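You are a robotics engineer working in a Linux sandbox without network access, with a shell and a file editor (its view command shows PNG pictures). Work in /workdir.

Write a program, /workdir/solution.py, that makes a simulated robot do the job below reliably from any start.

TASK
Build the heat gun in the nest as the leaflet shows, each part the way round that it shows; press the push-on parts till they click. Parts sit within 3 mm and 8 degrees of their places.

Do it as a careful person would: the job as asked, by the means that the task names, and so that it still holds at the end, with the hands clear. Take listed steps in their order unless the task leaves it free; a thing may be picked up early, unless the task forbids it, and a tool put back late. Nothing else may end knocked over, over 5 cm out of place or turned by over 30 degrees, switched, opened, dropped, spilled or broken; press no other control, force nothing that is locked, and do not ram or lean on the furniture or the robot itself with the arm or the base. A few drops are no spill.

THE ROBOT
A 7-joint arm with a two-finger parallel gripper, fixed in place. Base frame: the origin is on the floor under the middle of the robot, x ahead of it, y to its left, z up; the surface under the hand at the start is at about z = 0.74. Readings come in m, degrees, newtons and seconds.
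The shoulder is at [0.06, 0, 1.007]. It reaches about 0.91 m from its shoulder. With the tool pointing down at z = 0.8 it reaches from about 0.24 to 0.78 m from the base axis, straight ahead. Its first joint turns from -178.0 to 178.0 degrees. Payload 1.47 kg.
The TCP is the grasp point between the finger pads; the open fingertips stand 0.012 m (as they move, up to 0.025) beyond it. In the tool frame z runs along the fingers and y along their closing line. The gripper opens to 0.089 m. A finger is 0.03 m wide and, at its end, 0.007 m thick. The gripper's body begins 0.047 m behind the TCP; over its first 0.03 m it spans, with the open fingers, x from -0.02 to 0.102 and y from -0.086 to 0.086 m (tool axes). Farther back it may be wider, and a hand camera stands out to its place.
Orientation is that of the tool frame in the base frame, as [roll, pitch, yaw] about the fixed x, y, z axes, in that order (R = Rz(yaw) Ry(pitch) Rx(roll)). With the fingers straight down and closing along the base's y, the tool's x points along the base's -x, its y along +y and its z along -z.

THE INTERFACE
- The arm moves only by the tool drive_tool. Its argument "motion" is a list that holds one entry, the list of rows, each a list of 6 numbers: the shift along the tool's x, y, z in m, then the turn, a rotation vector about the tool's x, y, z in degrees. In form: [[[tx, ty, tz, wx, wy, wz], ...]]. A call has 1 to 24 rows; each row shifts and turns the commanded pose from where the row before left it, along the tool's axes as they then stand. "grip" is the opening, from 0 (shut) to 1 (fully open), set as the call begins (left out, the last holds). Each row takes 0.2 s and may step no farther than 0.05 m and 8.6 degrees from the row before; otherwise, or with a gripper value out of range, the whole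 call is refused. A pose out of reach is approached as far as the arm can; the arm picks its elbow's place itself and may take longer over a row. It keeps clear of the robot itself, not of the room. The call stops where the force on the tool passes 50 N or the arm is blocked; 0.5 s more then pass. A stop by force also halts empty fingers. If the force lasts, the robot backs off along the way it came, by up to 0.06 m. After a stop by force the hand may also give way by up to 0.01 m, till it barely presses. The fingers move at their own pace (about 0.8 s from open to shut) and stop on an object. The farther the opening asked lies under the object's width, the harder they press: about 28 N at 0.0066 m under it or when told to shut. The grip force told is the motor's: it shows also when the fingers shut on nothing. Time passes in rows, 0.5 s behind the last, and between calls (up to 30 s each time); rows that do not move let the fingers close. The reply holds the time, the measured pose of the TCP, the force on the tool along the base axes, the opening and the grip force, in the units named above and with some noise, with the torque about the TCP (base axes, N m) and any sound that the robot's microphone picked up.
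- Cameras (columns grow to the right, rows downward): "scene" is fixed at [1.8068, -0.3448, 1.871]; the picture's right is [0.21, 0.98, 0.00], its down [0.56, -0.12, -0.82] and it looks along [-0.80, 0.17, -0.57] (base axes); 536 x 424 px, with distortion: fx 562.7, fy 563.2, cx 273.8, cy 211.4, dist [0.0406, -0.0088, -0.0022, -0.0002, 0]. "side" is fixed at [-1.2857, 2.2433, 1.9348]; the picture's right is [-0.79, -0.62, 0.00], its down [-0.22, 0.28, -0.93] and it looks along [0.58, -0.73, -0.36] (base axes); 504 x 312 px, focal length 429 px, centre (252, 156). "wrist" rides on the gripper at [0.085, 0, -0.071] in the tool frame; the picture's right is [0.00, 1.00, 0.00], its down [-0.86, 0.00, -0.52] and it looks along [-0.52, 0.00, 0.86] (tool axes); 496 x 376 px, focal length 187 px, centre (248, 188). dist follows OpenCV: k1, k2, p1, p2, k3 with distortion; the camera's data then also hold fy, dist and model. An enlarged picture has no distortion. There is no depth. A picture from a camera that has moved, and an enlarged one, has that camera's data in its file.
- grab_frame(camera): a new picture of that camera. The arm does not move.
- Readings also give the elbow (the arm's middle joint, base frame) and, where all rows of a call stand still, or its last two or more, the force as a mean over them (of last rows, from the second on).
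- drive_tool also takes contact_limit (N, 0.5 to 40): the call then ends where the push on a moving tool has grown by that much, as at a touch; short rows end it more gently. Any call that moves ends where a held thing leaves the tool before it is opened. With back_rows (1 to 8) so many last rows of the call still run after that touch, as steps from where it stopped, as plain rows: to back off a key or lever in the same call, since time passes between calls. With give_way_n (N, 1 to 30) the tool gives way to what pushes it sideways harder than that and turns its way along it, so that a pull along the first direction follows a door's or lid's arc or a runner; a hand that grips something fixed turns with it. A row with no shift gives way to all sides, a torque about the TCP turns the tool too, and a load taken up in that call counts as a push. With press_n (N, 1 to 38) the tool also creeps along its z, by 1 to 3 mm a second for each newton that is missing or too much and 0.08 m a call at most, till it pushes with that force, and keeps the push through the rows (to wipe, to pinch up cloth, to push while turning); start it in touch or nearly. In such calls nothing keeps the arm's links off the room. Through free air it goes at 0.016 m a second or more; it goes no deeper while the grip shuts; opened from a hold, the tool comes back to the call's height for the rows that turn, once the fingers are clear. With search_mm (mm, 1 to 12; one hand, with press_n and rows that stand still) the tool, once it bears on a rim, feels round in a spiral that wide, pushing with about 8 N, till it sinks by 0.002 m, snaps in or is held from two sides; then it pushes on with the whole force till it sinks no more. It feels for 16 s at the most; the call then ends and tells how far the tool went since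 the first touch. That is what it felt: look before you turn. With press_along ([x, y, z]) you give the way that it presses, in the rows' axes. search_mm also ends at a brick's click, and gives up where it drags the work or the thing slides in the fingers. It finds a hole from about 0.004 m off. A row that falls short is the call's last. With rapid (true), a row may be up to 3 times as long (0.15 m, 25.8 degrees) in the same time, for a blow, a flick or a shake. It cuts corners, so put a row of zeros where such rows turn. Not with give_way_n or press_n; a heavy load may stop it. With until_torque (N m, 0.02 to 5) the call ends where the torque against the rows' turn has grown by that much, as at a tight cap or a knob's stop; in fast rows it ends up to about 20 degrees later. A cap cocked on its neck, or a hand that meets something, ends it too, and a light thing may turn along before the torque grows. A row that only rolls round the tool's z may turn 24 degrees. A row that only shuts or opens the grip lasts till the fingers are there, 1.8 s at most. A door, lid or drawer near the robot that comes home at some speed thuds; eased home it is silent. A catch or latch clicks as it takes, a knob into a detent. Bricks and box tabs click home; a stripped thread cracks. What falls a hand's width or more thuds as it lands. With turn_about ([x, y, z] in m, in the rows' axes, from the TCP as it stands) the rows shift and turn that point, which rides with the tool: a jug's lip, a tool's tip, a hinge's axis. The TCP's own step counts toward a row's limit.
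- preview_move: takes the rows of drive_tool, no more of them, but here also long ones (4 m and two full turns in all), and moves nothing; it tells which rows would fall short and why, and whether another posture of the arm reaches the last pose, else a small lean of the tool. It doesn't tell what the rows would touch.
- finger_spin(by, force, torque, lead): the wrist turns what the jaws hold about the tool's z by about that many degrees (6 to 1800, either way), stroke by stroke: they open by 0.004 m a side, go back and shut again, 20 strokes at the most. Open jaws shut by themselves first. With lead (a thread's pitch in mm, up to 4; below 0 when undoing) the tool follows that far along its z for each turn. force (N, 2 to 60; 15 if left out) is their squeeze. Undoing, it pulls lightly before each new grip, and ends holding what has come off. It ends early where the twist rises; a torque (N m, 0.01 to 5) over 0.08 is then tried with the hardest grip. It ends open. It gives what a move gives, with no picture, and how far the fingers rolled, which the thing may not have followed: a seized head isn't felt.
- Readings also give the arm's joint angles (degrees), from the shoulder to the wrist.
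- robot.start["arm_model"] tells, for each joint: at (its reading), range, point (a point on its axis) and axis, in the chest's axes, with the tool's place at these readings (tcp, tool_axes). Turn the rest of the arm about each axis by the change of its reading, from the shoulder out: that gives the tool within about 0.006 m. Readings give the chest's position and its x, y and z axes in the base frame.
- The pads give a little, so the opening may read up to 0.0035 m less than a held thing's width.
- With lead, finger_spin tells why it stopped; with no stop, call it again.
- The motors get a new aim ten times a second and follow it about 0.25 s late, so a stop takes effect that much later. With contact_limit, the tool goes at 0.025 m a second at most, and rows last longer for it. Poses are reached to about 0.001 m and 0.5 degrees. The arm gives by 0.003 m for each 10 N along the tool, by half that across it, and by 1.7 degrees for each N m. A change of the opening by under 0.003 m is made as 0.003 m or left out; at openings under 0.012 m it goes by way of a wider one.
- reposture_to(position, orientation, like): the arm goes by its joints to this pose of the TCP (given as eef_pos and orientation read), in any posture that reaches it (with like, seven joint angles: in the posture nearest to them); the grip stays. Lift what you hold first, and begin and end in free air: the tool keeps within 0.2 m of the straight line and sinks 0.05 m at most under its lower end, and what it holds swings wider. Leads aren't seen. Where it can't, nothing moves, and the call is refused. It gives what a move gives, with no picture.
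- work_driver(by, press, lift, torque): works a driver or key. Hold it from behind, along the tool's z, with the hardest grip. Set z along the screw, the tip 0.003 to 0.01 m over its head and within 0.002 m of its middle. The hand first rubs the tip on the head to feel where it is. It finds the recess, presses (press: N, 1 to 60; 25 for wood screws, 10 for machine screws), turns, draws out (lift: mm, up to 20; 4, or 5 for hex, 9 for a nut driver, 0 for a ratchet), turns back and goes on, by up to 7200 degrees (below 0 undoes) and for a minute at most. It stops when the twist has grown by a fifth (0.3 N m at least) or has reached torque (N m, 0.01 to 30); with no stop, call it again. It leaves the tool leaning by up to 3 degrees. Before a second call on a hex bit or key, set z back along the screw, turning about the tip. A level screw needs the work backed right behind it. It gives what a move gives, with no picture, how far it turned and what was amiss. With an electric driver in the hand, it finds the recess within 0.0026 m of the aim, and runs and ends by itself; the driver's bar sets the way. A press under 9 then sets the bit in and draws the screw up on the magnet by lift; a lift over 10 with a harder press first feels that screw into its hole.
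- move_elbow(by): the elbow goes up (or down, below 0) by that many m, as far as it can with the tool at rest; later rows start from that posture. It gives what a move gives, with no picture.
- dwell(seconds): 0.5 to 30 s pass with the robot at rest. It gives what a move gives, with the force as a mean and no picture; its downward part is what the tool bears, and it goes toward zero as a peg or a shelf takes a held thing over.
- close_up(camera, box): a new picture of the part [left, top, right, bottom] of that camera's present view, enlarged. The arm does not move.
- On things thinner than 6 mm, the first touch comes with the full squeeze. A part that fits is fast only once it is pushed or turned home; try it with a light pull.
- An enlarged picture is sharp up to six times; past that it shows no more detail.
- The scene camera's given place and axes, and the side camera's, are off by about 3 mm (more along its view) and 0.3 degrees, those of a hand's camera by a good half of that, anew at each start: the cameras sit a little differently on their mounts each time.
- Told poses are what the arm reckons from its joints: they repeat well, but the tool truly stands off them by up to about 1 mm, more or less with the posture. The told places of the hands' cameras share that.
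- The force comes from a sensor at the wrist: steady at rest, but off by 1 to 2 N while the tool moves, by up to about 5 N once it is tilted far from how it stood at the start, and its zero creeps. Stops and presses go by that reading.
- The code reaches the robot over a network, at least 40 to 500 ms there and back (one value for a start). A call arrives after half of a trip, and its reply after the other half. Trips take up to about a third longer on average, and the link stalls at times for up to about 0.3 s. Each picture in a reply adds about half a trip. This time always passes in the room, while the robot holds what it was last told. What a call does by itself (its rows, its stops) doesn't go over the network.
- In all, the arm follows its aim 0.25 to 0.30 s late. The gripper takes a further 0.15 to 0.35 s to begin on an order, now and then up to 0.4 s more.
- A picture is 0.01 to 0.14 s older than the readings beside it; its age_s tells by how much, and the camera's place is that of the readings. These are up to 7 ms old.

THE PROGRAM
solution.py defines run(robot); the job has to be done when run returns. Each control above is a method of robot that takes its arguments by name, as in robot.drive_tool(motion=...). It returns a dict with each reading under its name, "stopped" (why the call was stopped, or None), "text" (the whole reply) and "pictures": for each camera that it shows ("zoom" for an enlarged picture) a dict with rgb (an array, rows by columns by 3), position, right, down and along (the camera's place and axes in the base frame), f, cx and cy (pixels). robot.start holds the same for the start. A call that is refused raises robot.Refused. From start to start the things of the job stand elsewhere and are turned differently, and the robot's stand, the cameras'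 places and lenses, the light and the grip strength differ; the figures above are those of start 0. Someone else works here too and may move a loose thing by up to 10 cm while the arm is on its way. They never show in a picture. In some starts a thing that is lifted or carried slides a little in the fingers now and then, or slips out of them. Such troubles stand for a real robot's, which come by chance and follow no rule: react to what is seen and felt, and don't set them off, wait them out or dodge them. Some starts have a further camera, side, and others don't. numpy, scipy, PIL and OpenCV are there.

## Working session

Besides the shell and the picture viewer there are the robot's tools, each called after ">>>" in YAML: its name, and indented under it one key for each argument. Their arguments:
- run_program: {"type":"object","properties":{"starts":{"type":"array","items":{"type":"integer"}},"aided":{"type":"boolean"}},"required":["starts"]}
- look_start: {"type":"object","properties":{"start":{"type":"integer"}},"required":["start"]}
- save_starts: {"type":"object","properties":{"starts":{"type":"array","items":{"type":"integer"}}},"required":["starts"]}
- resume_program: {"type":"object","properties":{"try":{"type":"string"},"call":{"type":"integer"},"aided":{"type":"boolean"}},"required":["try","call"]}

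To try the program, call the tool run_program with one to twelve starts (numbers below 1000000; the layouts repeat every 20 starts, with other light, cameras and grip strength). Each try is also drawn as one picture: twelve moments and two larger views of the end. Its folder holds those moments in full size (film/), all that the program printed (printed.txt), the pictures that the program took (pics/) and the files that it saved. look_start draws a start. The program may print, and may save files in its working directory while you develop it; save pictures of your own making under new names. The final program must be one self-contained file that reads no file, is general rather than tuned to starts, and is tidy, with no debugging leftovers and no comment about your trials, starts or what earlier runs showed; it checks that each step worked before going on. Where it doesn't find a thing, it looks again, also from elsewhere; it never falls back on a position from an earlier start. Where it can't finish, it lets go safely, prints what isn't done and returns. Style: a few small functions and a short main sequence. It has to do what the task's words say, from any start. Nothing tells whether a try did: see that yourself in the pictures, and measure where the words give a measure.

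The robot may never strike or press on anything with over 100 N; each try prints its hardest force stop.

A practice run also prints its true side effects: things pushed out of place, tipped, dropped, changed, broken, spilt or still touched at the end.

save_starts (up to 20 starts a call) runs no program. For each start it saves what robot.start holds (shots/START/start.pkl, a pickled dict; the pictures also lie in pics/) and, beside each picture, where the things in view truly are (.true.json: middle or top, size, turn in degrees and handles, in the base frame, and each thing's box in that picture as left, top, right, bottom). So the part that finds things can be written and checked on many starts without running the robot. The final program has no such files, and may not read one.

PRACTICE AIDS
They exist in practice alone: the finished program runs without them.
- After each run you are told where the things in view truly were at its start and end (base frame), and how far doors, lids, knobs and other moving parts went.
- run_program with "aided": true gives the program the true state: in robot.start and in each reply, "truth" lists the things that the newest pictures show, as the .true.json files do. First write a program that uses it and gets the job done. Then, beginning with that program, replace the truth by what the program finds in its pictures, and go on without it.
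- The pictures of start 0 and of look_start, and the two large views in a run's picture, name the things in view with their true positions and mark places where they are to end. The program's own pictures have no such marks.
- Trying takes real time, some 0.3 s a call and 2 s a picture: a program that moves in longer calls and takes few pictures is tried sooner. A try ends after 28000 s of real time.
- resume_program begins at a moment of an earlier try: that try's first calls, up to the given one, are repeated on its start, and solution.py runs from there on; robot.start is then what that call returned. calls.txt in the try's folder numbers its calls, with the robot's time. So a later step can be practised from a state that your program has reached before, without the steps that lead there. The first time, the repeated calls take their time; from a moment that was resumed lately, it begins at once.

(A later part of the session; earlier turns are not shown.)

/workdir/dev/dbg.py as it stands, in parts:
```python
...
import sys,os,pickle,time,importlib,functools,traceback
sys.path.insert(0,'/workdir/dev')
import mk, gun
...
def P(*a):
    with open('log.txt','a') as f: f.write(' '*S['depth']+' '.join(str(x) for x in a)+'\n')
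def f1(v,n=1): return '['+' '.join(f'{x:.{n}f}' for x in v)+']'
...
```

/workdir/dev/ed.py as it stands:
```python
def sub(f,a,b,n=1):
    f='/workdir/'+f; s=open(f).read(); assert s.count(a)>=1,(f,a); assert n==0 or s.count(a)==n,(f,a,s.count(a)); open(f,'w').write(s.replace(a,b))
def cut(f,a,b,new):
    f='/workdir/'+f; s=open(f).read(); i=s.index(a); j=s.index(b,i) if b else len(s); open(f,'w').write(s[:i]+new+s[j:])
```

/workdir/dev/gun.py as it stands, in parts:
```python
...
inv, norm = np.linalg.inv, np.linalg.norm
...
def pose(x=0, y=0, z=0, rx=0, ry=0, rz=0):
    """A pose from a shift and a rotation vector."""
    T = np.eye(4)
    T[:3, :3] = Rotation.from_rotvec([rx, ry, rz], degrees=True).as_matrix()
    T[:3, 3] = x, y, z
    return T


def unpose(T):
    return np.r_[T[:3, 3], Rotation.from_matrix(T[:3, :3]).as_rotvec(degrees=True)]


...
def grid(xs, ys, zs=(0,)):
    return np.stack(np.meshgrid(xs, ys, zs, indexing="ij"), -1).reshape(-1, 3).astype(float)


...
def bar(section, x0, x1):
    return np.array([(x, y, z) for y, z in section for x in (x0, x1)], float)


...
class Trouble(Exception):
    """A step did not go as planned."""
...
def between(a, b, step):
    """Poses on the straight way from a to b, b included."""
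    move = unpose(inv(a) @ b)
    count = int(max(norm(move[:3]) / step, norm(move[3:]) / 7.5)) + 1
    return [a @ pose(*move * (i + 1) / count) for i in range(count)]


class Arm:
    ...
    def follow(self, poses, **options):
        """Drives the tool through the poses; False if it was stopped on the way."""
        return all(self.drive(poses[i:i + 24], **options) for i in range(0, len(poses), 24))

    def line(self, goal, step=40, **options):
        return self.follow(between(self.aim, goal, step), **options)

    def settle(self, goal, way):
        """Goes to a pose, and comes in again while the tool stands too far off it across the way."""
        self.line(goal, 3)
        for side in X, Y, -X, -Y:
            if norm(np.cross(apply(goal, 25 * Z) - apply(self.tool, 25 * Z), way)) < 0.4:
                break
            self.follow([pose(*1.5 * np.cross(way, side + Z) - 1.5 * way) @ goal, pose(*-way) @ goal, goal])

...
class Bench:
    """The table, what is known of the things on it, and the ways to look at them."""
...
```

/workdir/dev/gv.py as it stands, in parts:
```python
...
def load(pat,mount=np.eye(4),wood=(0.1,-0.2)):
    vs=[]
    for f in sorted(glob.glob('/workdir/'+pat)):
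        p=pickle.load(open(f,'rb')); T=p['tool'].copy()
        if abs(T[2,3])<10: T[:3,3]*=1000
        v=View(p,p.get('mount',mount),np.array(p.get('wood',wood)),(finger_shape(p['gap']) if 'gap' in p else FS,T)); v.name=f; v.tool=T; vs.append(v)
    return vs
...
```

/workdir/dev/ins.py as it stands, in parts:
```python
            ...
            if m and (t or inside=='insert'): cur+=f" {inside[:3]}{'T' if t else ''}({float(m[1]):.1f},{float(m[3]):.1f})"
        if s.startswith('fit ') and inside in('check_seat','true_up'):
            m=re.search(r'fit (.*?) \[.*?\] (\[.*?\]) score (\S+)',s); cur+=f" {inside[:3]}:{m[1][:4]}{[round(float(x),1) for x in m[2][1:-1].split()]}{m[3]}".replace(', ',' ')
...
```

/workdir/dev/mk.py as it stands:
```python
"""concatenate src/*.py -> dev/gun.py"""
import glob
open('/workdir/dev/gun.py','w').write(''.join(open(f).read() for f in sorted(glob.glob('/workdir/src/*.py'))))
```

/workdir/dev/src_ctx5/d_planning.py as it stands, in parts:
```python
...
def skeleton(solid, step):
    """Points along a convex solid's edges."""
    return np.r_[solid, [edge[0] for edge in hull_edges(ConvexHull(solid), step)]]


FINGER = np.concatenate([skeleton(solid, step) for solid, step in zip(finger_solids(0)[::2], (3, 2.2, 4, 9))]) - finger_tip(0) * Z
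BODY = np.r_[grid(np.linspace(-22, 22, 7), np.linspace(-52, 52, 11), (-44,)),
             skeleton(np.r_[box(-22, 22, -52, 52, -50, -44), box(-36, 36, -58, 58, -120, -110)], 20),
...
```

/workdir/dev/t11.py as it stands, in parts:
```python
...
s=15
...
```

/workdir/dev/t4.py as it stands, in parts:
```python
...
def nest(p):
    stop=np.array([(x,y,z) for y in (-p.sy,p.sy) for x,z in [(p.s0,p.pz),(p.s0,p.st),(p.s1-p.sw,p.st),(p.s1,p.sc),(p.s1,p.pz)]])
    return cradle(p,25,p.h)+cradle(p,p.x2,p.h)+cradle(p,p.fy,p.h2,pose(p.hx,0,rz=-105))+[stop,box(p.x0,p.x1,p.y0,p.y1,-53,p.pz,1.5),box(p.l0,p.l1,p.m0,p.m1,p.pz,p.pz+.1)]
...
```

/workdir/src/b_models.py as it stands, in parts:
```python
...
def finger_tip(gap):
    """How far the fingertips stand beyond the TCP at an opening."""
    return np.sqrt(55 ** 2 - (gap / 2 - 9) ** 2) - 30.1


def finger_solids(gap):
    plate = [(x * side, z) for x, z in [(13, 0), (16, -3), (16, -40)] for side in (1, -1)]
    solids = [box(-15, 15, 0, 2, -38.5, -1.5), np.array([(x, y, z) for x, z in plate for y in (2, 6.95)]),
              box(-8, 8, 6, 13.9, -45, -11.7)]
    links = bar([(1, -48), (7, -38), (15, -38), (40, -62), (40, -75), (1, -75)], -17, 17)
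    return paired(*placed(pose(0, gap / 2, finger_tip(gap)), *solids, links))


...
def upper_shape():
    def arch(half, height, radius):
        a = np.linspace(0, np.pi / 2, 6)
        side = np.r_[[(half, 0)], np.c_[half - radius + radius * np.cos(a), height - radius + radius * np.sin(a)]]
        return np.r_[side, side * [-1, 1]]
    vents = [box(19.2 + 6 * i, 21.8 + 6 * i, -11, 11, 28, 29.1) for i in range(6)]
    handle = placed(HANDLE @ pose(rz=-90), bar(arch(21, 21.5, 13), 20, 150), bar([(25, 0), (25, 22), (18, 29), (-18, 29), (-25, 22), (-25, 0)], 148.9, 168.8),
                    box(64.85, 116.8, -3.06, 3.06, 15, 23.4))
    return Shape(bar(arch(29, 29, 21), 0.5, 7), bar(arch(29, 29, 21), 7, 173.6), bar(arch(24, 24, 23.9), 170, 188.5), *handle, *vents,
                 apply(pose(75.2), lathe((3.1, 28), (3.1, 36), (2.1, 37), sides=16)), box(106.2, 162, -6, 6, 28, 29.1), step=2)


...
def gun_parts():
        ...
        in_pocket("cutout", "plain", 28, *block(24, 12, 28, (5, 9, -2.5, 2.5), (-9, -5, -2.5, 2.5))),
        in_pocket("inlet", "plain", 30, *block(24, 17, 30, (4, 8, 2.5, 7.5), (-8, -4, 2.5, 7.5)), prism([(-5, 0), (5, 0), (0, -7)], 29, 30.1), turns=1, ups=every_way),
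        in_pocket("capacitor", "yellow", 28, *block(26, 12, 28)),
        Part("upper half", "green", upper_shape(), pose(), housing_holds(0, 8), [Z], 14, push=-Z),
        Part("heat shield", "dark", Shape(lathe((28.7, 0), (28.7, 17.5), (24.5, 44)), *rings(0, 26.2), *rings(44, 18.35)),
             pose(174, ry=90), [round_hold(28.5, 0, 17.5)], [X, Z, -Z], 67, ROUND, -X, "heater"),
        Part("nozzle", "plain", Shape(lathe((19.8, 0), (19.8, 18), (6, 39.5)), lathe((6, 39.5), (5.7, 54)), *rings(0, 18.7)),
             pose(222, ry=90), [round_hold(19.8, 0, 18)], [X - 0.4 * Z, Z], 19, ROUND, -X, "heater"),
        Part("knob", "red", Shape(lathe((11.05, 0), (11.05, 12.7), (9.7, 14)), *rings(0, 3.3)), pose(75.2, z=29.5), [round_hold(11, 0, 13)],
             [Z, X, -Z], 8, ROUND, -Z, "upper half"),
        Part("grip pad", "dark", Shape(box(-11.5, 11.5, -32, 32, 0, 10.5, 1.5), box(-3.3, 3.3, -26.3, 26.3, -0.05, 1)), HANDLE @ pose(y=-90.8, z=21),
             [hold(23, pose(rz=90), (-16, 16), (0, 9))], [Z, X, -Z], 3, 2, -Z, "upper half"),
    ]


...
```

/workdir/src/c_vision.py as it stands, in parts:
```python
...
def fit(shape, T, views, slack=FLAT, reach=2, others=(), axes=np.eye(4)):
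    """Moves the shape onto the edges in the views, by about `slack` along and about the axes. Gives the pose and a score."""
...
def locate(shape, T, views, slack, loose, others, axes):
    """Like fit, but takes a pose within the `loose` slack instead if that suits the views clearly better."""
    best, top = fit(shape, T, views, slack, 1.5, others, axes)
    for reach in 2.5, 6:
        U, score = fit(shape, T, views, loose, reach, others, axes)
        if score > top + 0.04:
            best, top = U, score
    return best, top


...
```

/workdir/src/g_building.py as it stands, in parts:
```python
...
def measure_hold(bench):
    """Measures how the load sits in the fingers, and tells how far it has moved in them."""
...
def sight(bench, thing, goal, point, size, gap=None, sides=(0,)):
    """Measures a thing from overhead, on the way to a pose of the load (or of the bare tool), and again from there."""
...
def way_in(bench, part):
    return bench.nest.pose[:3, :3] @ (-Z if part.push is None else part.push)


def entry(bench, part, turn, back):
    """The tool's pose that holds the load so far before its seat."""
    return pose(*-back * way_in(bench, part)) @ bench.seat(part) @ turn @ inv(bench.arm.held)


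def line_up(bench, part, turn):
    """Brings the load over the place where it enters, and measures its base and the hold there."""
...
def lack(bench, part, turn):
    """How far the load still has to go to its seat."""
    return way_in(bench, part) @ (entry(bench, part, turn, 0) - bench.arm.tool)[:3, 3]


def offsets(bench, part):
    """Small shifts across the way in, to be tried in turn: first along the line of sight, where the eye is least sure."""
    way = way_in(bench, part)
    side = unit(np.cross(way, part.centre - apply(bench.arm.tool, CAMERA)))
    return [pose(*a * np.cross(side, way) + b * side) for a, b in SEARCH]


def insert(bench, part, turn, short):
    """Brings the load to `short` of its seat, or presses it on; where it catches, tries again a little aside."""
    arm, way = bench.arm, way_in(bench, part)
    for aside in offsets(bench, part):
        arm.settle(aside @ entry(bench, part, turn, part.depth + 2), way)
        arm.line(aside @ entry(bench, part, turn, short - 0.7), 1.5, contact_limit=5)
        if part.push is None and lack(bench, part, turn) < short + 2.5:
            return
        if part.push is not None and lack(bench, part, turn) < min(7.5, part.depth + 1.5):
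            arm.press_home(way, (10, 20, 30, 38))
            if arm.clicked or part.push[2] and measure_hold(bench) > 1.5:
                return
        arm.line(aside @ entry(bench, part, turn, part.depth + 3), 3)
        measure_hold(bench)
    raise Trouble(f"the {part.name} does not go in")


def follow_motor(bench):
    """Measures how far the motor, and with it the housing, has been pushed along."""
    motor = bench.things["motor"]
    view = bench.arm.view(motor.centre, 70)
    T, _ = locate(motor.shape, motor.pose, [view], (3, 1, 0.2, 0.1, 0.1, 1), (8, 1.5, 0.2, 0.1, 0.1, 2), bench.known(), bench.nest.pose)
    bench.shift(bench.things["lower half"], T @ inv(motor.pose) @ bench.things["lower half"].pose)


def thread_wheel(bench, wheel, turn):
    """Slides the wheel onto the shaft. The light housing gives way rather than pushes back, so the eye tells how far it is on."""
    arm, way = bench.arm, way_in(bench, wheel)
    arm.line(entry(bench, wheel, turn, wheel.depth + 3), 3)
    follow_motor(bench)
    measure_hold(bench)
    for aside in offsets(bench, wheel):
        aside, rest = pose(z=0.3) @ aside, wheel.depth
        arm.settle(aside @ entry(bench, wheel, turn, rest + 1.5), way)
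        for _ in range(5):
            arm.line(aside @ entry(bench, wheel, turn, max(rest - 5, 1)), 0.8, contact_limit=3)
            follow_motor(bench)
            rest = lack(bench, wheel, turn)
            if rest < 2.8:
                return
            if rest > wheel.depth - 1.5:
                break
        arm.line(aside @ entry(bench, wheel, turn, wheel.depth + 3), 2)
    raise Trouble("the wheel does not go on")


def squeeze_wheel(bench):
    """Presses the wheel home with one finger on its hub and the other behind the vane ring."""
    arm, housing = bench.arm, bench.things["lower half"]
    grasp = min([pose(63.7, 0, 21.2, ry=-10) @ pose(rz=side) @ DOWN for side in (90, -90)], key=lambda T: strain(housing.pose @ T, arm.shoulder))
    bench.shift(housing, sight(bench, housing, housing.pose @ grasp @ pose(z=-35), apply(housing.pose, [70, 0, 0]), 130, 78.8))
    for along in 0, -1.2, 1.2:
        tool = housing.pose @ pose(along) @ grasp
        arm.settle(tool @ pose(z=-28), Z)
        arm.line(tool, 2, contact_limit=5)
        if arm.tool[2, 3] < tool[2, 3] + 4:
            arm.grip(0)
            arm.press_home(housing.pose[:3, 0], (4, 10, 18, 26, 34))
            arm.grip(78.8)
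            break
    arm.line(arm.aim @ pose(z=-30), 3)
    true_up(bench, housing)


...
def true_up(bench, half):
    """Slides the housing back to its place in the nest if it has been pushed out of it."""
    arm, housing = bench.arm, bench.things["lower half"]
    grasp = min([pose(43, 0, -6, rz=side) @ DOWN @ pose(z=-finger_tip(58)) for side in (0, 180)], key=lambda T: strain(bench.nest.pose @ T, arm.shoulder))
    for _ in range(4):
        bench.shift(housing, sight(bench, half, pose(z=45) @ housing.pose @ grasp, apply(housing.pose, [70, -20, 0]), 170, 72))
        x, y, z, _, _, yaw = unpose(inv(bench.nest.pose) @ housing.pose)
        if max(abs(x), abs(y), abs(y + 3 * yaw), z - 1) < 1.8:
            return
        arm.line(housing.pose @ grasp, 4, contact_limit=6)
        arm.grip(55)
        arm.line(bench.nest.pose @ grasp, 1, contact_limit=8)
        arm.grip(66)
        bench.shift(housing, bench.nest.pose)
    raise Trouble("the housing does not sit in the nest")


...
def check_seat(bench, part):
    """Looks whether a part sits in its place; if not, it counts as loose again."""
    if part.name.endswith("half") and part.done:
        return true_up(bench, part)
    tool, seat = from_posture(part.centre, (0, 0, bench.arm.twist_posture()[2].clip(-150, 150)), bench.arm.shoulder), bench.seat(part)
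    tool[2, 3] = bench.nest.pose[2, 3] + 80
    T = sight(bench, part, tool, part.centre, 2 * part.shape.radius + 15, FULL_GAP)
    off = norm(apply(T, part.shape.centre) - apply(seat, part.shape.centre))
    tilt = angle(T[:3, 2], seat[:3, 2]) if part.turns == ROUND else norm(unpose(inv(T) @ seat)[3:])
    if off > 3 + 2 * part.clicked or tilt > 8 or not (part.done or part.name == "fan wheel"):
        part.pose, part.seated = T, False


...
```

View /workdir/v/a.png

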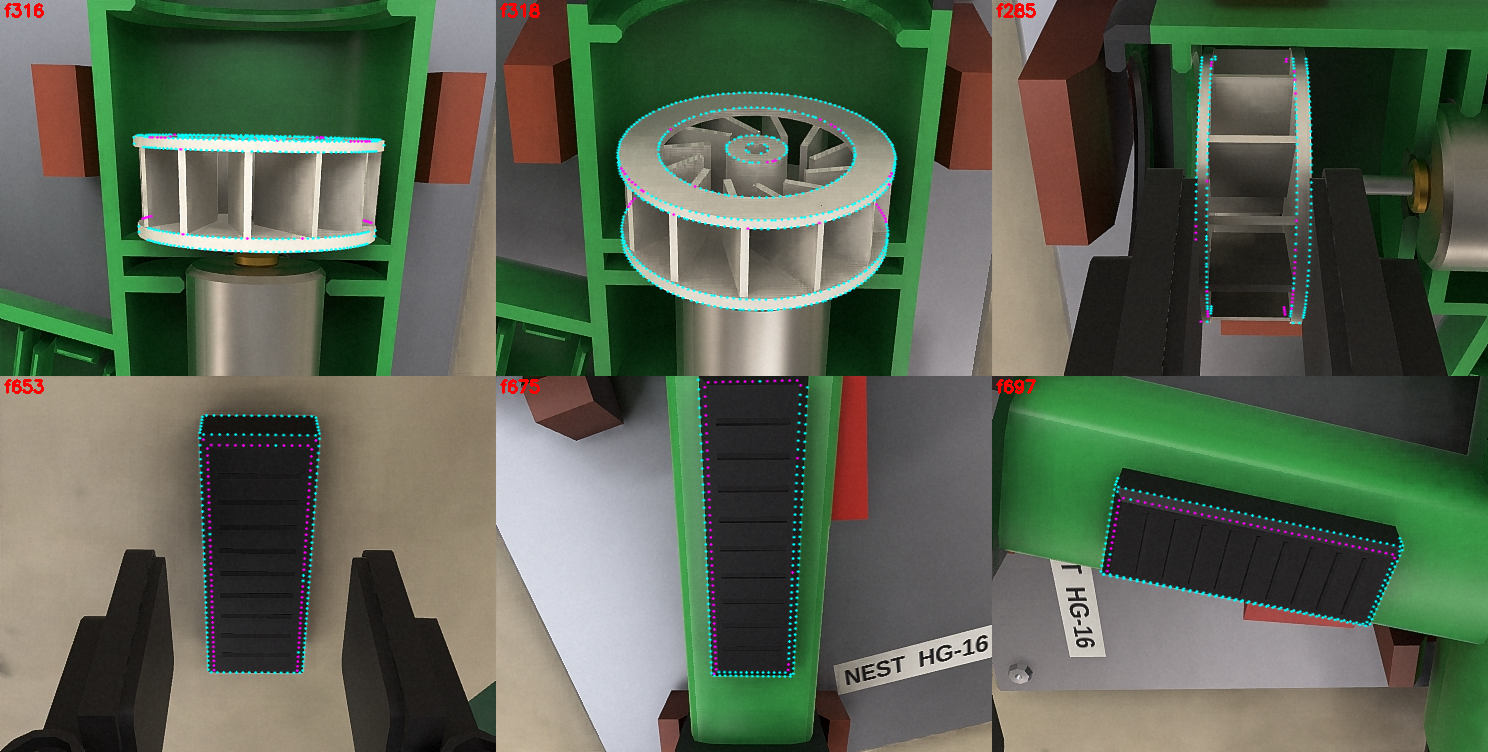

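```bash
cd /workdir; grep -h calibrated runs/032_start*/log.txt runs/028*/log.txt | cut -c1-120; cat > dev/t19.py <<'E'
from gv import *
import re,sys
for run in sys.argv[1:]:
    L=open(f'/workdir/runs/{run}/log.txt').read()
    for m in re.finditer(r'fit (lower half|upper half) \[(\d+), (\d+)\].*?score (\S+)',L):
        n=int(m[3]); k=min(x for x in (int(f.split('/')[-1][:-4]) for f in glob.glob(f'/workdir/runs/{run}/w/*.pkl')) if x>n)
        d=pickle.load(open(f'/workdir/runs/{run}/w/{k}.pkl','rb')); d0=pickle.load(open(f'/workdir/runs/{run}/w/{n}.pkl','rb')); P=d['poses']
        u=unpose(inv(P['nest'])@P['lower half'])
        if norm(u[:3])<30: print(n,d0['load'],m[1][:5],u.round(1),'cam',(inv(P['nest'])@d0['camera'])[:3,2].round(1),end=' | ' )
    print()
E
cd dev; python t19.py 032_start1 032_start3 | tr -s ' '
```

```text
calibrated nest [515.21 249.24 793.72 0.07 0.00 -90.13] mount [0.76 0.73 2.81 -0.06 -0.11 0.08] [0.73 0.72 0.72 0.75 0.7
calibrated nest [514.83 148.76 793.70 -0.11 -0.04 -90.01] mount [-1.68 0.93 1.91 -0.05 -0.19 -0.22] [0.72 0.72 0.73 0.73
calibrated nest [514.78 148.95 794.05 -0.03 -0.03 -89.86] mount [0.45 -1.66 2.13 -0.06 -0.00 -0.19] [0.68 0.65 0.67 0.70
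calibrated nest [328.59 469.29 793.45 -0.15 -0.13 -44.84] mount [-1.67 -1.44 -5.89 -0.09 0.09 -0.20] [0.74 0.72 0.72 0.7
126 None lower [ 0.5 0.5 0.5 0.1 0.1 -0.2] cam [ 0.5 -0. -0.9] | 142 heater lower [-0.7 0.3 1.1 0.1 0.3 0. ] cam [-0.5 0. -0.9] | 165 vane ring lower [-0.3 0.3 0.7 0.2 0.1 0. ] cam [-0. -0.5 -0.9] | 247 vane ring lower [-0.1 -0.2 0.8 0.2 0.2 0.2] cam [-0. -0.5 -0.9] | 271 motor lower [ 3.2 0.6 1.3 0.3 0.1 -0.3] cam [ 1. -0. 0.] | 382 None lower [ 8.5 3.7 2.7 0.3 0.8 -2.7] cam [ 0.1 -0.5 -0.8] | 392 None lower [-0. 0. 0. -0. -0. -0.] cam [ 0.5 -0. -0.9] | 400 None lower [ 0.6 0.3 0.1 0.3 0. -0.1] cam [ 0.5 -0. -0.9] | 419 air grille lower [ 0.3 -0. -0.1 0. -0.1 -0.1] cam [-0. -0.5 -0.9] | 464 trigger lower [-0.1 0.7 0.7 0.2 0.1 -0.1] cam [-0.5 0.1 -0.9] | 487 switch lower [ 0.2 0.6 0.8 0.1 0.2 -0.1] cam [ 0.5 -0.1 -0.9] | 510 board lower [ 0.5 2. 0.2 0.1 0. -0. ] cam [-0.1 -0.5 -0.9] | 534 cutout lower [ 0.6 2.8 1.2 0.1 0.3 -0. ] cam [-0.1 -0.5 -0.9] | 558 inlet lower [ 0.5 3.8 0.1 -0.1 0. -0. ] cam [-0.6 0.2 -0.8] | 579 capacitor lower [ 0.9 3.3 0.9 -0.3 0.6 -0. ] cam [-0.1 -0.5 -0.9] | 592 None lower [-0. 0. 0. -0. -0. -0.] cam [ 0.5 -0. -0.9] | 600 None lower [0.6 0.2 0.3 0.2 0.1 0.2] cam [ 0.5 -0. -0.9] | 648 None upper [0.6 0.2 0.3 0.2 0.1 0.2] cam [ 0.3 -0.1 -0.9] | 655 upper half lower [0.6 0.2 0.3 0.2 0.1 0.2] cam [-0.1 -0.3 -0.9] | 680 None upper [ 0.1 1. 0.4 -0. 0. 0. ] cam [ 0.5 -0. -0.9] | 746 knob upper [ 0.1 1. 0.4 -0. 0. 0. ] cam [ 0.1 -0.5 -0.9] | 772 grip pad upper [ 0.1 1. 0.4 -0. 0. 0. ] cam [-0.1 -0.5 -0.9] | 789 None upper [ 1.1 1.5 0.4 -0.1 0.1 0.1] cam [ 0.5 -0. -0.9] | 
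108 None lower [ 0.5 0.5 -0.4 -0.1 0. -0.1] cam [ 0.5 -0. -0.9] | 121 heater lower [ 0.1 -0.1 0.3 -0.1 0.2 0. ] cam [-0.4 0. -0.9] | 147 vane ring lower [ 0.2 -0. -0.2 -0.2 0.1 -0.1] cam [-0. -0.5 -0.9] | 225 vane ring lower [ 1.6 0.6 0.3 -0.1 0.2 -0.5] cam [-0. -0.5 -0.9] | 246 motor lower [ 3.7 2.4 0.1 -0.1 0.1 -0.8] cam [ 0.5 -0. -0.9] | 295 None lower [ 3.7 2.8 -0.1 -0.4 0.1 -1. ] cam [ 0.1 -0.5 -0.8] | 306 None lower [ 0. 0. 0. 0. -0. -0.] cam [ 0.5 -0. -0.9] | 314 None lower [-0.5 -0.2 0.2 -0.1 0.1 -0. ] cam [ 0.5 -0. -0.9] | 330 air grille lower [-0.6 0. -0.2 -0.2 -0.1 0. ] cam [-0. -0.5 -0.9] | 352 trigger lower [-0.8 -0. 0. -0. -0. 0. ] cam [ 0.5 -0.1 -0.9] | 378 switch lower [-0.3 1. 0.4 -0.1 0.2 0.1] cam [ 0.5 -0.1 -0.9] | 399 board lower [-0.8 0.8 -0.2 -0.3 0.1 0.1] cam [-0.1 -0.5 -0.9] | 420 cutout lower [-0.5 1. 0.2 -0.1 0.2 0. ] cam [-0.2 -0.6 -0.8] | 443 inlet lower [-0.5 1.5 -0. -0.1 0.1 0. ] cam [-0.1 -0.5 -0.9] | 470 capacitor lower [-0.4 1.5 0.1 0.1 0.2 0. ] cam [-0.1 -0.5 -0.9] | 485 None lower [ 0. 0. 0. 0. -0. -0.] cam [ 0.5 -0. -0.9] | 493 None lower [ 0.5 0.7 0.1 -0.1 0. -0.1] cam [ 0.5 -0. -0.9] | 541 None upper [ 0.5 0.7 0.1 -0.1 0. -0.1] cam [ 0.5 -0. -0.9] | 548 upper half lower [ 0.5 0.7 0.1 -0.1 0. -0.1] cam [ 0.5 -0. -0.9] | 565 None upper [ 0.4 0.2 -0.2 -0.2 0.2 -0.1] cam [ 0.6 -0. -0.8] | 628 knob upper [ 0.4 0.2 -0.2 -0.2 0.2 -0.1] cam [ 0.1 -0.5 -0.9] | 665 grip pad upper [ 0.4 0.2 -0.2 -0.2 0.2 -0.1] cam [-0.1 -0.5 -0.9] | 681 None upper [-1. 1.5 -0. -0.3 0.1 0.1] cam [ 0.5 -0. -0.9] | 
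```

```bash
cd /workdir; cat > /tmp/e.py <<'E'
import sys; sys.path.insert(0,'/workdir/dev')
from ed import *
sub('src/b_models.py','bar(arch(21, 21.5, 13), 20, 150)','bar(arch(21, 20.9, 13), 20, 150)')
sub('src/b_models.py','pose(75.2, z=29.5)','pose(75.2, z=29.2)')
sub('src/d_planning.py','''FINGER = np.concatenate([skeleton(solid, step) for solid, step in zip(finger_solids(0)[::2], (3, 2.2, 4, 9))]) - finger_tip(0) * Z
''','''FINGER = np.r_[np.concatenate([skeleton(solid, step) for solid, step in zip(finger_solids(0)[::2], (3, 2.2, 4, 9))]) - finger_tip(0) * Z,
               grid(np.linspace(-8, 8, 5), (10.5,), (-8.3,))]
''')
sub('src/c_vision.py','''    for reach in 2.5, 6:
        U, score = fit(shape, T, views, loose, reach, others, axes)
        if score > top + 0.04:
            best, top = U, score
''','''    for reach, shift in (2.5, 0 * X), (6, 0 * X), (2, X), (2, -X), (2, Y), (2, -Y):
        if top < 0.5 or not shift.any():
            U, score = fit(shape, pose(*axes[:3, :3] @ (0.6 * shift * loose[:3])) @ T, views, loose, reach, others, axes)
            if score > top + 0.04:
                best, top = U, score
''')
f='src/g_building.py'
sub(f,'lack(bench, part, turn) < short + 2.5:','lack(bench, part, turn) < max(short + 2.5, 5.5):')
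cut(f,'def thread_wheel','def squeeze_wheel','''def thread_wheel(bench, wheel, turn):
    """Slides the wheel onto the shaft. The light housing gives way rather than pushes back, so the eye tells how far it is on."""
    arm, way = bench.arm, way_in(bench, wheel)
    for aside in offsets(bench, wheel):
        arm.line(entry(bench, wheel, turn, wheel.depth + 3), 3)
        follow_motor(bench)
        measure_hold(bench)
        aside, rest = pose(z=0.3) @ aside, wheel.depth + 1
        arm.settle(aside @ entry(bench, wheel, turn, rest), way)
        for attempt in range(5):
            start, goal = (aside @ entry(bench, wheel, turn, back) for back in (rest, max(rest - 6, 1)))
            stir = 1.1 * (attempt == 1 and rest > wheel.depth - 3)
            rows = between(start, goal, 0.8 - 0.45 * stir)
            arm.follow([pose(*stir * (np.cos(0.7 * i) * Z + np.sin(0.7 * i) * np.cross(way, Z))) @ T for i, T in enumerate(rows)], contact_limit=3)
            follow_motor(bench)
            rest, before = lack(bench, wheel, turn), rest
            if rest < 2.8:
                return
            if attempt and rest > before - 1.5:
                break
        arm.line(aside @ entry(bench, wheel, turn, wheel.depth + 3), 2)
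        line_up(bench, wheel, turn)
    raise Trouble("the wheel does not go on")


''')
sub(f,'''    for _ in range(4):
        bench.shift(housing, sight(''','''    for allowed in 1, 1.2, 1.5, 2.2:
        bench.shift(housing, sight(''')
sub(f,'z - 1) < 1.8:','z - 1) < allowed:')
sub(f,'off > 3 + 2 * part.clicked or tilt > 8 or','off > 3 + 4 * part.clicked or tilt > 8 + 4 * part.clicked or')
sub('dev/dbg.py',"""ARM=(""","""_sh=gun.Bench.shift
def shift(b,th,T):
    if th.name=='lower half' and th.seated and sys._getframe(1).f_code.co_name!='_sh': P('housing at',f1(unpose(inv(b.nest.pose)@T)))
    _sh(b,th,T)
gun.Bench.shift=shift
ARM=(""")
sub('dev/ins.py',"""        if s.startswith('fit ') and inside in('check_seat','true_up'):""","""        if s.startswith('housing at') and inside=='true_up' and '[0.0 0.0 0.0' not in s.replace('-',''): cur+=' H'+s[11:]
        if s.startswith('> line_up fan'): cur+=' LU'
        if s.startswith('fit ') and inside in('check_seat',):""")
E
python /tmp/e.py; cd dev; python t11.py 2>&1 | cut -c1-130
```

```text
1069 327
lower half  0.2 0.4s merit 12.5 w42 spread 6.0 short 0.0 tip [ 70.12 -96.59 -12.  ] H [   0. -100.] z [ 0.  0. -1.] x [0.26 0.97 0
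heater      0.1 2.1s merit 7.6 w34.9 spread 6.0 short 0.0 tip [212.25   0.    -6.  ] H [112.29  30.09] z [ 0.  0. -1.] x [1. 0. 0.
vane ring   0.1 20.5s merit 9.2 w8 spread 6.0 short 3.6 tip [ 98.15 -16.     9.32] H [  6.22 -14.9 ] z [ 0. -0. -1.] x [ 0.  1. -0
motor       0.2 9.4s merit 2.3 w27.8 spread 6.0 short 4.8 tip [82.16 -0.    0.77] H [-13.37  -3.58] z [ 0.87  0.   -0.5 ] x [ 0.5 
fan wheel   0.2 18.4s merit 9.4 w16 spread 6.0 short 0.0 tip [38.3 -0.  15. ] H [-55.73 -14.93] z [ 0.  0. -1.] x [-0.  1.  0.] pi
air grille  0.1 1.4s merit 13.6 w6 spread 6.0 short 0.0 tip [ 6.65  0.   -6.68] H [-86.31 -23.13] z [-0.  0. -1.] x [0. 1. 0.] pic
trigger     0.1 0.2s merit 11.1 w30.2 spread 6.0 short 1.3 tip [106.39 -75.05  -0.5 ] H [ 29.46 -69.8 ] z [ 0. -0. -1.] x [-0.97  
switch      0.2 0.6s merit 12.2 w26 spread 6.0 short 1.2 tip [ 64.62 -63.03  -0.5 ] H [-14. -69.] z [ 0. -0. -1.] x [-0.97  0.26 -
board       0.1 0.3s merit 9.8 w18.1 spread 6.0 short 2.0 tip [  69.02 -100.69    0.98] H [   0.   -104.25] z [-0.04 -0.17 -0.98] 
cutout      0.2 2.0s merit 6.8 w24 spread 6.0 short 1.3 tip [ 86.4  -35.84  -0.5 ] H [  0.  -37.1] z [ 0.  0. -1.] x [0.26 0.97 0.
inlet       0.2 0.3s merit 14.3 w17 spread 6.0 short 0.3 tip [  55.29 -151.94    0.5 ] H [   0.  -157.3] z [ 0. -0. -1.] x [-0.97 
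capacitor   0.1 2.0s merit 5.2 w26 spread 6.0 short 1.3 tip [  57.85 -142.38   -0.5 ] H [   0.  -147.4] z [ 0.  0. -1.] x [0.26 0.
upper half  0.2 0.6s merit 6.8 w58 spread 6.0 short 0.0 tip [47.5  0.   2. ] H [-46.85 -12.55] z [ 0.  0. -1.] x [1. 0. 0.] pick [
heat shield 0.2 0.6s merit 10.8 w57.0 spread 6.0 short 0.0 tip [192.75   0.   -12.  ] H [93.45 25.04] z [ 0.  0. -1.] x [1. 0. 0.]
nozzle      0.2 0.7s merit 10.6 w39.6 spread 6.0 short 0.0 tip [237.   0. -12.] H [136.2   36.49] z [ 0.  0. -1.] x [1. 0. 0.] pic
knob        0.2 1.0s merit 10.7 w22 spread 6.0 short 0.0 tip [75.2 -0.  31.2] H [-20.09  -5.38] z [ 0. -0. -1.] x [-0.26  0.97 -0.
grip pad    0.1 0.7s merit 10.3 w23 spread 6.0 short 0.0 tip [ 72.5  -87.71  23.  ] H [  0.  -90.8] z [-0. -0. -1.] x [ 0.26  0.97
```

>>> run_program:
  starts: [4,5,6,7]

```text
start 4: the program ran to its end; ended at 2160 s after 1254 calls; force stops 1, the hardest at 50 N; side effects: none; picture: runs/033_start4/film.png
truly, at the start (base frame, m): lower housing half middle [0.386, -0.117, 0.758], turned -82.0 degrees; air grille middle [0.586, -0.314, 0.774], turned -16.0 degrees; vane ring middle [0.573, -0.356, 0.774], turned -19.0 degrees; heater cartridge middle [0.654, -0.318, 0.772], turned -23.0 degrees; fan motor middle [0.557, -0.164, 0.767], turned 13.0 degrees; ceramic cutout middle [0.608, 0.223, 0.754], turned -21.0 degrees; trigger switch middle [0.419, 0.266, 0.754], turned -111.0 degrees; speed board middle [0.369, 0.393, 0.754], turned 36.0 degrees; block capacitor middle [0.304, 0.382, 0.754], turned 77.0 degrees; mains inlet middle [0.671, 0.065, 0.755], turned 12.0 degrees; trigger middle [0.272, 0.079, 0.751], turned -138.0 degrees; fan wheel middle [0.562, -0.091, 0.748], turned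 94.0 degrees; upper housing half middle [0.528, 0.417, 0.759], turned 171.0 degrees; heat shield middle [0.606, -0.25, 0.778], turned -107.0 degrees; spot nozzle middle [0.484, -0.436, 0.755], turned 1.0 degrees; grip pad middle [0.366, -0.292, 0.745], turned -57.0 degrees
truly, at the end (base frame, m): lower housing half middle [0.444, 0.101, 0.783], turned -92.0 degrees; air grille middle [0.518, 0.186, 0.793], turned 179.0 degrees; vane ring middle [0.514, 0.095, 0.793], turned -2.0 degrees; heater cartridge middle [0.512, 0.017, 0.794], turned 6.0 degrees; fan motor middle [0.516, 0.13, 0.793], turned 178.0 degrees; ceramic cutout middle [0.473, 0.109, 0.792], turned -107.0 degrees; trigger switch middle [0.451, 0.125, 0.792], turned -107.0 degrees; speed board middle [0.414, 0.129, 0.792], turned -107.0 degrees; block capacitor middle [0.385, 0.137, 0.792], turned 73.0 degrees; mains inlet middle [0.364, 0.144, 0.793], turned -107.0 degrees; trigger middle [0.443, 0.1, 0.793], turned -103.0 degrees; fan wheel middle [0.517, 0.154, 0.793], turned -2.0 degrees; upper housing half middle [0.444, 0.101, 0.813], turned -92.0 degrees; heat shield middle [0.511, -0.004, 0.793], turned 94.0 degrees; spot nozzle middle [0.509, -0.056, 0.792], turned -2.0 degrees; grip pad middle [0.436, 0.133, 0.827], turned -68.0 degrees
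Stopped: the grip pad could not be fitted. Not fitted: grip pad

start 5: the program ran to its end; ended at 1545 s after 788 calls; force stops 0; side effects: none; picture: runs/033_start5/film.png
truly, at the start (base frame, m): lower housing half middle [0.456, 0.225, 0.758], turned -45.0 degrees; air grille middle [0.699, 0.168, 0.774], turned 45.0 degrees; vane ring middle [0.729, 0.136, 0.774], turned 42.0 degrees; heater cartridge middle [0.735, 0.225, 0.772], turned 38.0 degrees; fan motor middle [0.58, 0.45, 0.767], turned 173.0 degrees; ceramic cutout middle [0.209, 0.572, 0.754], turned 36.0 degrees; trigger switch middle [0.112, 0.462, 0.754], turned 113.0 degrees; speed board middle [0.193, 0.489, 0.754], turned -73.0 degrees; block capacitor middle [0.276, 0.551, 0.754], turned -47.0 degrees; mains inlet middle [0.256, 0.279, 0.755], turned 103.0 degrees; trigger middle [0.153, 0.381, 0.751], turned 156.0 degrees; fan wheel middle [0.841, 0.124, 0.748], turned -6.0 degrees; upper housing half middle [0.126, 0.684, 0.759], turned -54.0 degrees; heat shield middle [0.653, 0.217, 0.778], turned -46.0 degrees; spot nozzle middle [0.766, 0.404, 0.755], turned 145.0 degrees; grip pad middle [0.565, -0.014, 0.745], turned 82.0 degrees
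truly, at the end (base frame, m): lower housing half middle [0.346, 0.424, 0.783], turned -45.0 degrees; trigger middle [0.346, 0.422, 0.793], turned -55.0 degrees; upper housing half middle [0.346, 0.424, 0.813], turned -45.0 degrees; heat shield middle [0.468, 0.401, 0.793], turned 98.0 degrees; spot nozzle middle [0.505, 0.364, 0.792], turned 45.0 degrees; grip pad middle [0.318, 0.427, 0.819], turned 136.0 degrees; heat knob middle [0.382, 0.488, 0.83], turned -91.0 degrees; leaflet middle [0.592, 0.675, 0.873], turned -52.0 degrees

start 6: the program ran to its end; ended at 1177 s after 554 calls; force stops 0; side effects: none; picture: runs/033_start6/film.png
truly, at the start (base frame, m): lower housing half middle [0.432, -0.264, 0.758], turned -90.0 degrees; air grille middle [0.602, -0.417, 0.774], turned -7.0 degrees; vane ring middle [0.595, -0.46, 0.774], turned -11.0 degrees; heater cartridge middle [0.67, -0.411, 0.772], turned -14.0 degrees; fan motor middle [0.385, -0.399, 0.767], turned 14.0 degrees; ceramic cutout middle [0.332, 0.237, 0.754], turned 76.0 degrees; trigger switch middle [0.489, 0.13, 0.754], turned 32.0 degrees; speed board middle [0.456, 0.19, 0.754], turned 149.0 degrees; block capacitor middle [0.529, 0.113, 0.754], turned 104.0 degrees; mains inlet middle [0.662, 0.035, 0.755], turned -26.0 degrees; trigger middle [0.482, 0.47, 0.751], turned -4.0 degrees; fan wheel middle [0.645, -0.569, 0.748], turned 159.0 degrees; upper housing half middle [0.661, 0.314, 0.759], turned -43.0 degrees; heat shield middle [0.613, -0.351, 0.778], turned -98.0 degrees; spot nozzle middle [0.469, -0.603, 0.755], turned -140.0 degrees; grip pad middle [0.478, -0.442, 0.745], turned -91.0 degrees
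truly, at the end (base frame, m): lower housing half middle [0.497, -0.046, 0.783], turned -90.0 degrees; heater cartridge middle [0.568, -0.129, 0.793], turned 180.0 degrees; trigger middle [0.495, -0.047, 0.793], turned -104.0 degrees; upper housing half middle [0.497, -0.046, 0.814], turned -90.0 degrees; heat shield middle [0.613, -0.351, 0.778], turned -122.0 degrees; spot nozzle middle [0.469, -0.603, 0.755], turned -140.0 degrees; grip pad middle [0.478, -0.442, 0.745], turned -91.0 degrees; heat knob middle [0.337, -0.075, 0.747], turned 131.0 degrees
Stopped: the upper half could not be fitted. Not fitted: upper half, heat shield, nozzle, knob, grip pad

start 7: the program ran to its end; ended at 330 s after 149 calls; force stops 0; side effects: none; picture: runs/033_start7/film.png
truly, at the start (base frame, m): lower housing half middle [0.415, -0.279, 0.758], turned -86.0 degrees; air grille middle [0.624, -0.487, 0.774], turned -8.0 degrees; vane ring middle [0.617, -0.53, 0.774], turned -11.0 degrees; heater cartridge middle [0.692, -0.481, 0.772], turned -15.0 degrees; fan motor middle [0.6, -0.212, 0.767], turned -28.0 degrees; ceramic cutout middle [0.34, 0.017, 0.754], turned -11.0 degrees; trigger switch middle [0.697, 0.182, 0.754], turned -53.0 degrees; speed board middle [0.506, 0.104, 0.754], turned -177.0 degrees; block capacitor middle [0.424, 0.121, 0.754], turned -12.0 degrees; mains inlet middle [0.605, 0.172, 0.755], turned 1.0 degrees; trigger middle [0.68, 0.076, 0.751], turned 169.0 degrees; fan wheel middle [0.583, -0.289, 0.748], turned -73.0 degrees; upper housing half middle [0.505, 0.387, 0.759], turned -115.0 degrees; heat shield middle [0.635, -0.421, 0.778], turned -99.0 degrees; spot nozzle middle [0.682, -0.278, 0.755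], turned 95.0 degrees; grip pad middle [0.325, -0.468, 0.745], turned 47.0 degrees
truly, at the end (base frame, m): lower housing half middle [0.495, -0.047, 0.783], turned -91.0 degrees; air grille middle [0.624, -0.487, 0.774], turned -8.0 degrees; vane ring middle [0.617, -0.53, 0.774], turned -11.0 degrees; heater cartridge middle [0.692, -0.481, 0.772], turned -15.0 degrees; fan motor middle [0.6, -0.212, 0.767], turned -28.0 degrees; ceramic cutout middle [0.34, 0.017, 0.754], turned -11.0 degrees; trigger switch middle [0.697, 0.182, 0.754], turned -53.0 degrees; speed board middle [0.506, 0.104, 0.754], turned -177.0 degrees; block capacitor middle [0.424, 0.121, 0.754], turned -12.0 degrees; mains inlet middle [0.605, 0.172, 0.755], turned 1.0 degrees; trigger middle [0.68, 0.076, 0.751], turned 169.0 degrees; fan wheel middle [0.583, -0.289, 0.748], turned -73.0 degrees; upper housing half middle [0.505, 0.387, 0.759], turned -115.0 degrees; heat shield middle [0.635, -0.421, 0.778], turned -99.0 degrees; spot nozzle middle [0.682, -0.278, 0.755], turned 95.0 degrees; grip pad middle [0.325, -0.468, 0.745], turned 47.0 degrees
Stopped: the heater could not be fitted. Not fitted: heater, vane ring, motor, fan wheel, air grille, trigger, switch, board, cutout, inlet, capacitor, upper half, heat shield, nozzle, knob, grip pad
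```

```bash
cd /workdir; python dev/ins.py 033_start7 033_start6 033_start5| grep -v "^   che" | cut -c1-300;  awk '/checkpoint lower half call/,0' runs/033_start7/log.txt | sed -e 's/the force on the tool changed by as much as was.*/TOUCH/; s/ M\[[^]]*\]//; s/contact_limit/cl/' | cut -c1-230 | head -30
```

```text
--- 033_start7

lower half: m12.8 w42 sh0.0 tip[70.1 -96.6 -12.0] ins(0.4,-0.4) H[0.2 0.7 -1.2 -0.3 -0.3 -0.3] !!plan_turning !!build_in !!plan_turning !!build_in !!plan_turning !!build_in !!plan_turning !!build_in !!plan_turning !!build_in !!plan_turning !!build_in !!plan_turning !!build_in !!plan_turning !!build_
--- 033_start6

lower half: m12.9 w42 sh0.0 tip[70.1 -96.6 -12.0] insT(0.4,-1.8) H[-0.2 0.4 -1.0 -0.2 -0.3 -0.1]
heater: m-5.0 w34.9 sh6.0 tip[188.2 -0.1 1.2] ins(-0.9,-0.2) che:heat[2.6 0.5 -3.8 0.1 6.7 0.1]0.63
heater: m12.5 w34.9 sh0.0 tip[214.6 -0.5 -12.1] ins(-0.5,-1.7) che:heat[-0.2 0.1 -0.1 -0.6 0.3 -0.1]0.69
vane ring: m7.3 w8 sh1.1 tip[98.6 -0.2 12.5] ins(-0.2,0.1) che:vane[0.6 -1.1 -0.6 0.0 -0.1 0.4]0.72
motor: m2.4 w27.8 sh4.8 tip[82.6 -0.0 0.2] ins(0.5,-0.0) che:moto[-0.2 0.6 -1.1 0.0 -1.4 0.0]0.63
fan wheel: m5.1 w44.4 sh0.0 tip[311.6 -168.2 -42.9] layT(-0.4,-1.4)
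fan wheel: m9.5 w16 sh0.0 tip[39.4 -0.1 14.7] LU SNAP H[2.5 2.1 -0.4 -0.2 -0.2 -1.3] H[-1.0 -0.2 -0.6 -0.2 -0.3 -0.1] che:fan [1.5 -0.7 0.2 0.0 0.1 0.2]0.70
air grille: m13.7 w6 sh0.0 tip[5.6 -0.2 10.8] ins(-0.1,0.3) che:air [0.5 -0.7 -0.5 0.0 -0.2 0.0]0.68
trigger: m10.8 w30.2 sh1.3 tip[98.1 -73.2 -0.4] ins(-0.1,0.3) che:trig[0.3 -0.1 -0.8 1.0 2.7 0.6]0.72
switch: m12.0 w26 sh1.3 tip[64.1 -63.8 -0.8] ins(-0.3,-0.5) che:swit[0.1 -0.3 0.4 0.1 0.9 0.2]0.76
board: m10.9 w18.1 sh0.0 tip[68.7 -99.6 0.9] ins(0.2,-0.8) che:boar[0.3 0.3 0.4 -0.3 -0.2 0.2]0.69
cutout: m6.8 w24 sh4.4 tip[86.1 -36.3 -0.4] ins(-0.1,0.5) che:cuto[0.7 -0.1 0.6 -2.4 -0.8 0.2]0.76
inlet: m14.2 w24 sh0.3 tip[54.8 -152.0 0.5] ins(-0.2,0.5) che:inle[0.7 0.9 0.1 0.0 -0.5 0.0]0.79
capacitor: m5.4 w26 sh1.3 tip[57.4 -142.3 0.0] ins(-0.1,0.3) che:capa[0.4 -0.0 -0.5 -0.6 -0.0 0.3]0.72 H[-0.2 1.1 -1.0 -0.2 -0.3 -0.1] H[-0.8 0.3 -0.8 -0.1 -0.3 0.1]
upper half: m5.7 w42 sh0.0 tip[68.4 -100.1 1.8] insT(-1.5,-5.3) DROP !!insert !!build_in !!plan_turning !!build_in !!plan_turning !!build_in !!plan_turning !!build_in !!plan_turning !!build_in !!plan_turning !!build_in !!plan_turning !!build_in !!plan_turning !!build_in !!plan_turning !!build_in
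--- 033_start5

lower half: m12.9 w42 sh0.0 tip[70.1 -96.6 -12.0] ins(-0.2,-1.9) H[0.2 0.3 0.3 0.1 0.0 0.2]
heater: m1.1 w34.9 sh0.0 tip[214.8 1.1 -1.2] ins(0.3,-0.7) che:heat[-0.7 0.0 0.2 -0.1 0.7 0.1]0.68
vane ring: m9.5 w8 sh1.0 tip[98.0 -5.5 14.0] ins(0.6,0.7) che:vane[1.7 1.2 -0.2 0.0 0.1 -0.4]0.75
motor: m2.3 w27.8 sh4.8 tip[81.6 0.3 1.1] ins(0.2,0.2) che:moto[-1.5 0.6 -0.2 -0.0 1.5 0.2]0.50
fan wheel: m5.6 w44.4 sh0.0 tip[356.4 -179.2 -41.4] layT(1.1,-1.3)
fan wheel: m9.5 w16 sh0.0 tip[40.2 0.4 15.7] LU SNAP H[2.8 1.6 0.3 0.1 0.0 -0.5] H[0.0 -0.8 0.2 0.2 0.0 0.1] che:fan [1.8 -0.3 2.1 1.7 2.4 -0.4]0.72
air grille: m13.9 w6 sh0.0 tip[6.7 -0.8 10.6] ins(-0.2,-0.1) che:air [0.1 -0.7 -0.4 -0.0 -0.4 0.6]0.67
trigger: m10.5 w30.2 sh1.3 tip[98.2 -73.8 0.2] ins(0.3,-0.1) che:trig[0.1 0.2 -0.1 1.3 4.3 0.6]0.72
switch: m12.2 w26 sh1.3 tip[64.3 -64.2 -0.1] ins(-0.0,-0.1) che:swit[-0.8 -0.1 1.0 -0.0 0.3 0.3]0.80
board: m11.2 w18.1 sh0.7 tip[69.5 -99.8 0.4] ins(-0.0,-2.2) che:boar[-0.3 -0.3 1.3 -0.1 -0.0 0.1]0.70
cutout: m5.6 w24 sh5.8 tip[86.3 -34.9 -0.3] ins(0.4,-0.5) che:cuto[-0.3 0.6 1.0 -0.6 0.2 -0.0]0.78
inlet: m13.5 w24 sh0.4 tip[54.9 -153.0 -0.1] insT(-0.1,-1.9) che:inle[0.3 0.5 1.4 -1.1 -0.0 -0.2]0.80
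capacitor: m3.9 w26 sh1.3 tip[57.8 -143.0 0.3] ins(-0.2,-0.5) che:capa[0.3 0.6 1.0 -0.3 -0.1 0.0]0.79 H[0.7 -0.3 0.3 0.1 0.0 0.2]
upper half: m5.0 w42 sh0.0 tip[70.1 -100.5 2.1] ins(0.1,-2.4) ins(-0.3,0.4) preT(-0.1,-5.0) SNAP H[-0.2 0.3 0.5 -0.3 -0.1 0.2] H[-0.0 -0.7 0.1 -0.4 -0.1 0.4]
heat shield: m10.7 w57.0 sh0.0 tip[192.7 0.6 -11.7] ins(-0.7,0.6) SNAP che:heat[0.1 -1.0 -0.4 -0.8 -0.1 -0.2]0.71
nozzle: m9.2 w39.6 sh0.0 tip[307.0 -167.5 -39.3] layT(-0.1,-1.0)
nozzle: m10.5 w39.6 sh0.0 tip[236.9 1.3 -11.1] insT(-3.9,0.0) SNAP che:nozz[0.3 -0.5 0.2 -0.0 -0.7 -0.5]0.52
knob: m10.8 w22 sh0.0 tip[75.1 0.1 31.4] ins(0.3,-2.7) SNAP che:knob[-0.1 0.1 0.9 1.5 1.4 1.8]0.68
grip pad: m10.3 w23 sh0.0 tip[71.9 -88.4 23.7] insT(0.8,-5.9) insT(0.5,-6.2) insT(0.6,-6.3) insT(-0.3,-6.1) insT(1.2,-6.0) insT(0.3,-6.0) insT(0.7,-6.2) insT(-0.6,-6.3) insT(0.2,-6.0) insT(1.4,-6.2) insT(0.9,-6.3) !!insert !!build_in layT(-0.5,-6.4) layT(-0.2,-6.2)
grip pad: m10.1 w23 sh0.0 tip[73.3 -89.1 20.8] !!sight !!take !!build_in
grip pad: m10.1 w23 sh0.0 tip[73.3 -89.1 20.8] insT(0.9,-4.3) SNAP che:grip[-1.0 -0.8 -1.6 -0.5 -0.3 -0.0]0.60 H[2.4 -0.2 0.9 0.1 0.2 -0.9] H[1.8 0.1 0.7 -0.1 0.2 -0.6] H[2.0 -0.0 1.2 0.2 0.6 -0.1] H[1.8 -0.8 -1.7 -0.6 -0.3 0.2]
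== checkpoint lower half call 108
> fit_part heater
 > build_in heater
  > plan_seating heater
   plan heater NONE 0.9s
  > plan_turning heater
   plan heater NONE 0.5s
   plan heater NONE 0.5s
   !! plan_turning the heater can't be taken up
  !! build_in the heater can't be taken up
 > recover 
  #109 t270 1r [0.0 0.0 -0.0] {'grip': 0.86} -> [565.3 3.3 855.2] F[0.1 1.0 0.4] J[-22 8 -95 48] g76.0/0 
  #110 t271 1r [0.1 -0.0 -9.5]  -> [565.0 3.6 865.0] F[0.1 1.0 0.6] J[-22 8 -95 50] g76.0/0 
  #111 t277 22r [-149.4 350.8 -25.9] {'grip': 1} -> [591.9 -402.2 908.5] F[-0.1 0.9 0.3] J[-45 35 -20 51] g88.8/0 
     lack(gun) [0.32 -1.40 -0.42] [-0.05 -0.20 0.18]
  search heater 112 0.68 [692.6 -479.4 771.8]
 > build_in heater
  > plan_seating heater
   plan heater NONE 0.7s
  > plan_turning heater
   plan heater NONE 0.4s
   plan heater NONE 0.4s
   !! plan_turning the heater can't be taken up
  !! build_in the heater can't be taken up
 > recover 
  #114 t281 1r [0.0 0.0 0.0] {'grip': 1} -> [591.8 -402.3 908.3] F[-0.1 0.9 0.3] J[-45 35 -20 51] g88.8/0 
  #115 t282 1r [-0.0 0.0 0.0]  -> [591.8 -402.3 908.3] F[-0.1 0.8 0.3] J[-45 35 -20 51] g88.8/0 
  #116 t284 5r [1.1 0.4 0.5] {'grip': 1} -> [592.6 -402.5 908.3] F[-0.3 0.5 0.4] J[-45 35 -20 51] g88.8/0 
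     lack(gun) [0.83 -0.46 -0.21] [-0.04 -0.20 0.15]
  search heater 117 0.61 [693.4 -479.4 771.8]
```

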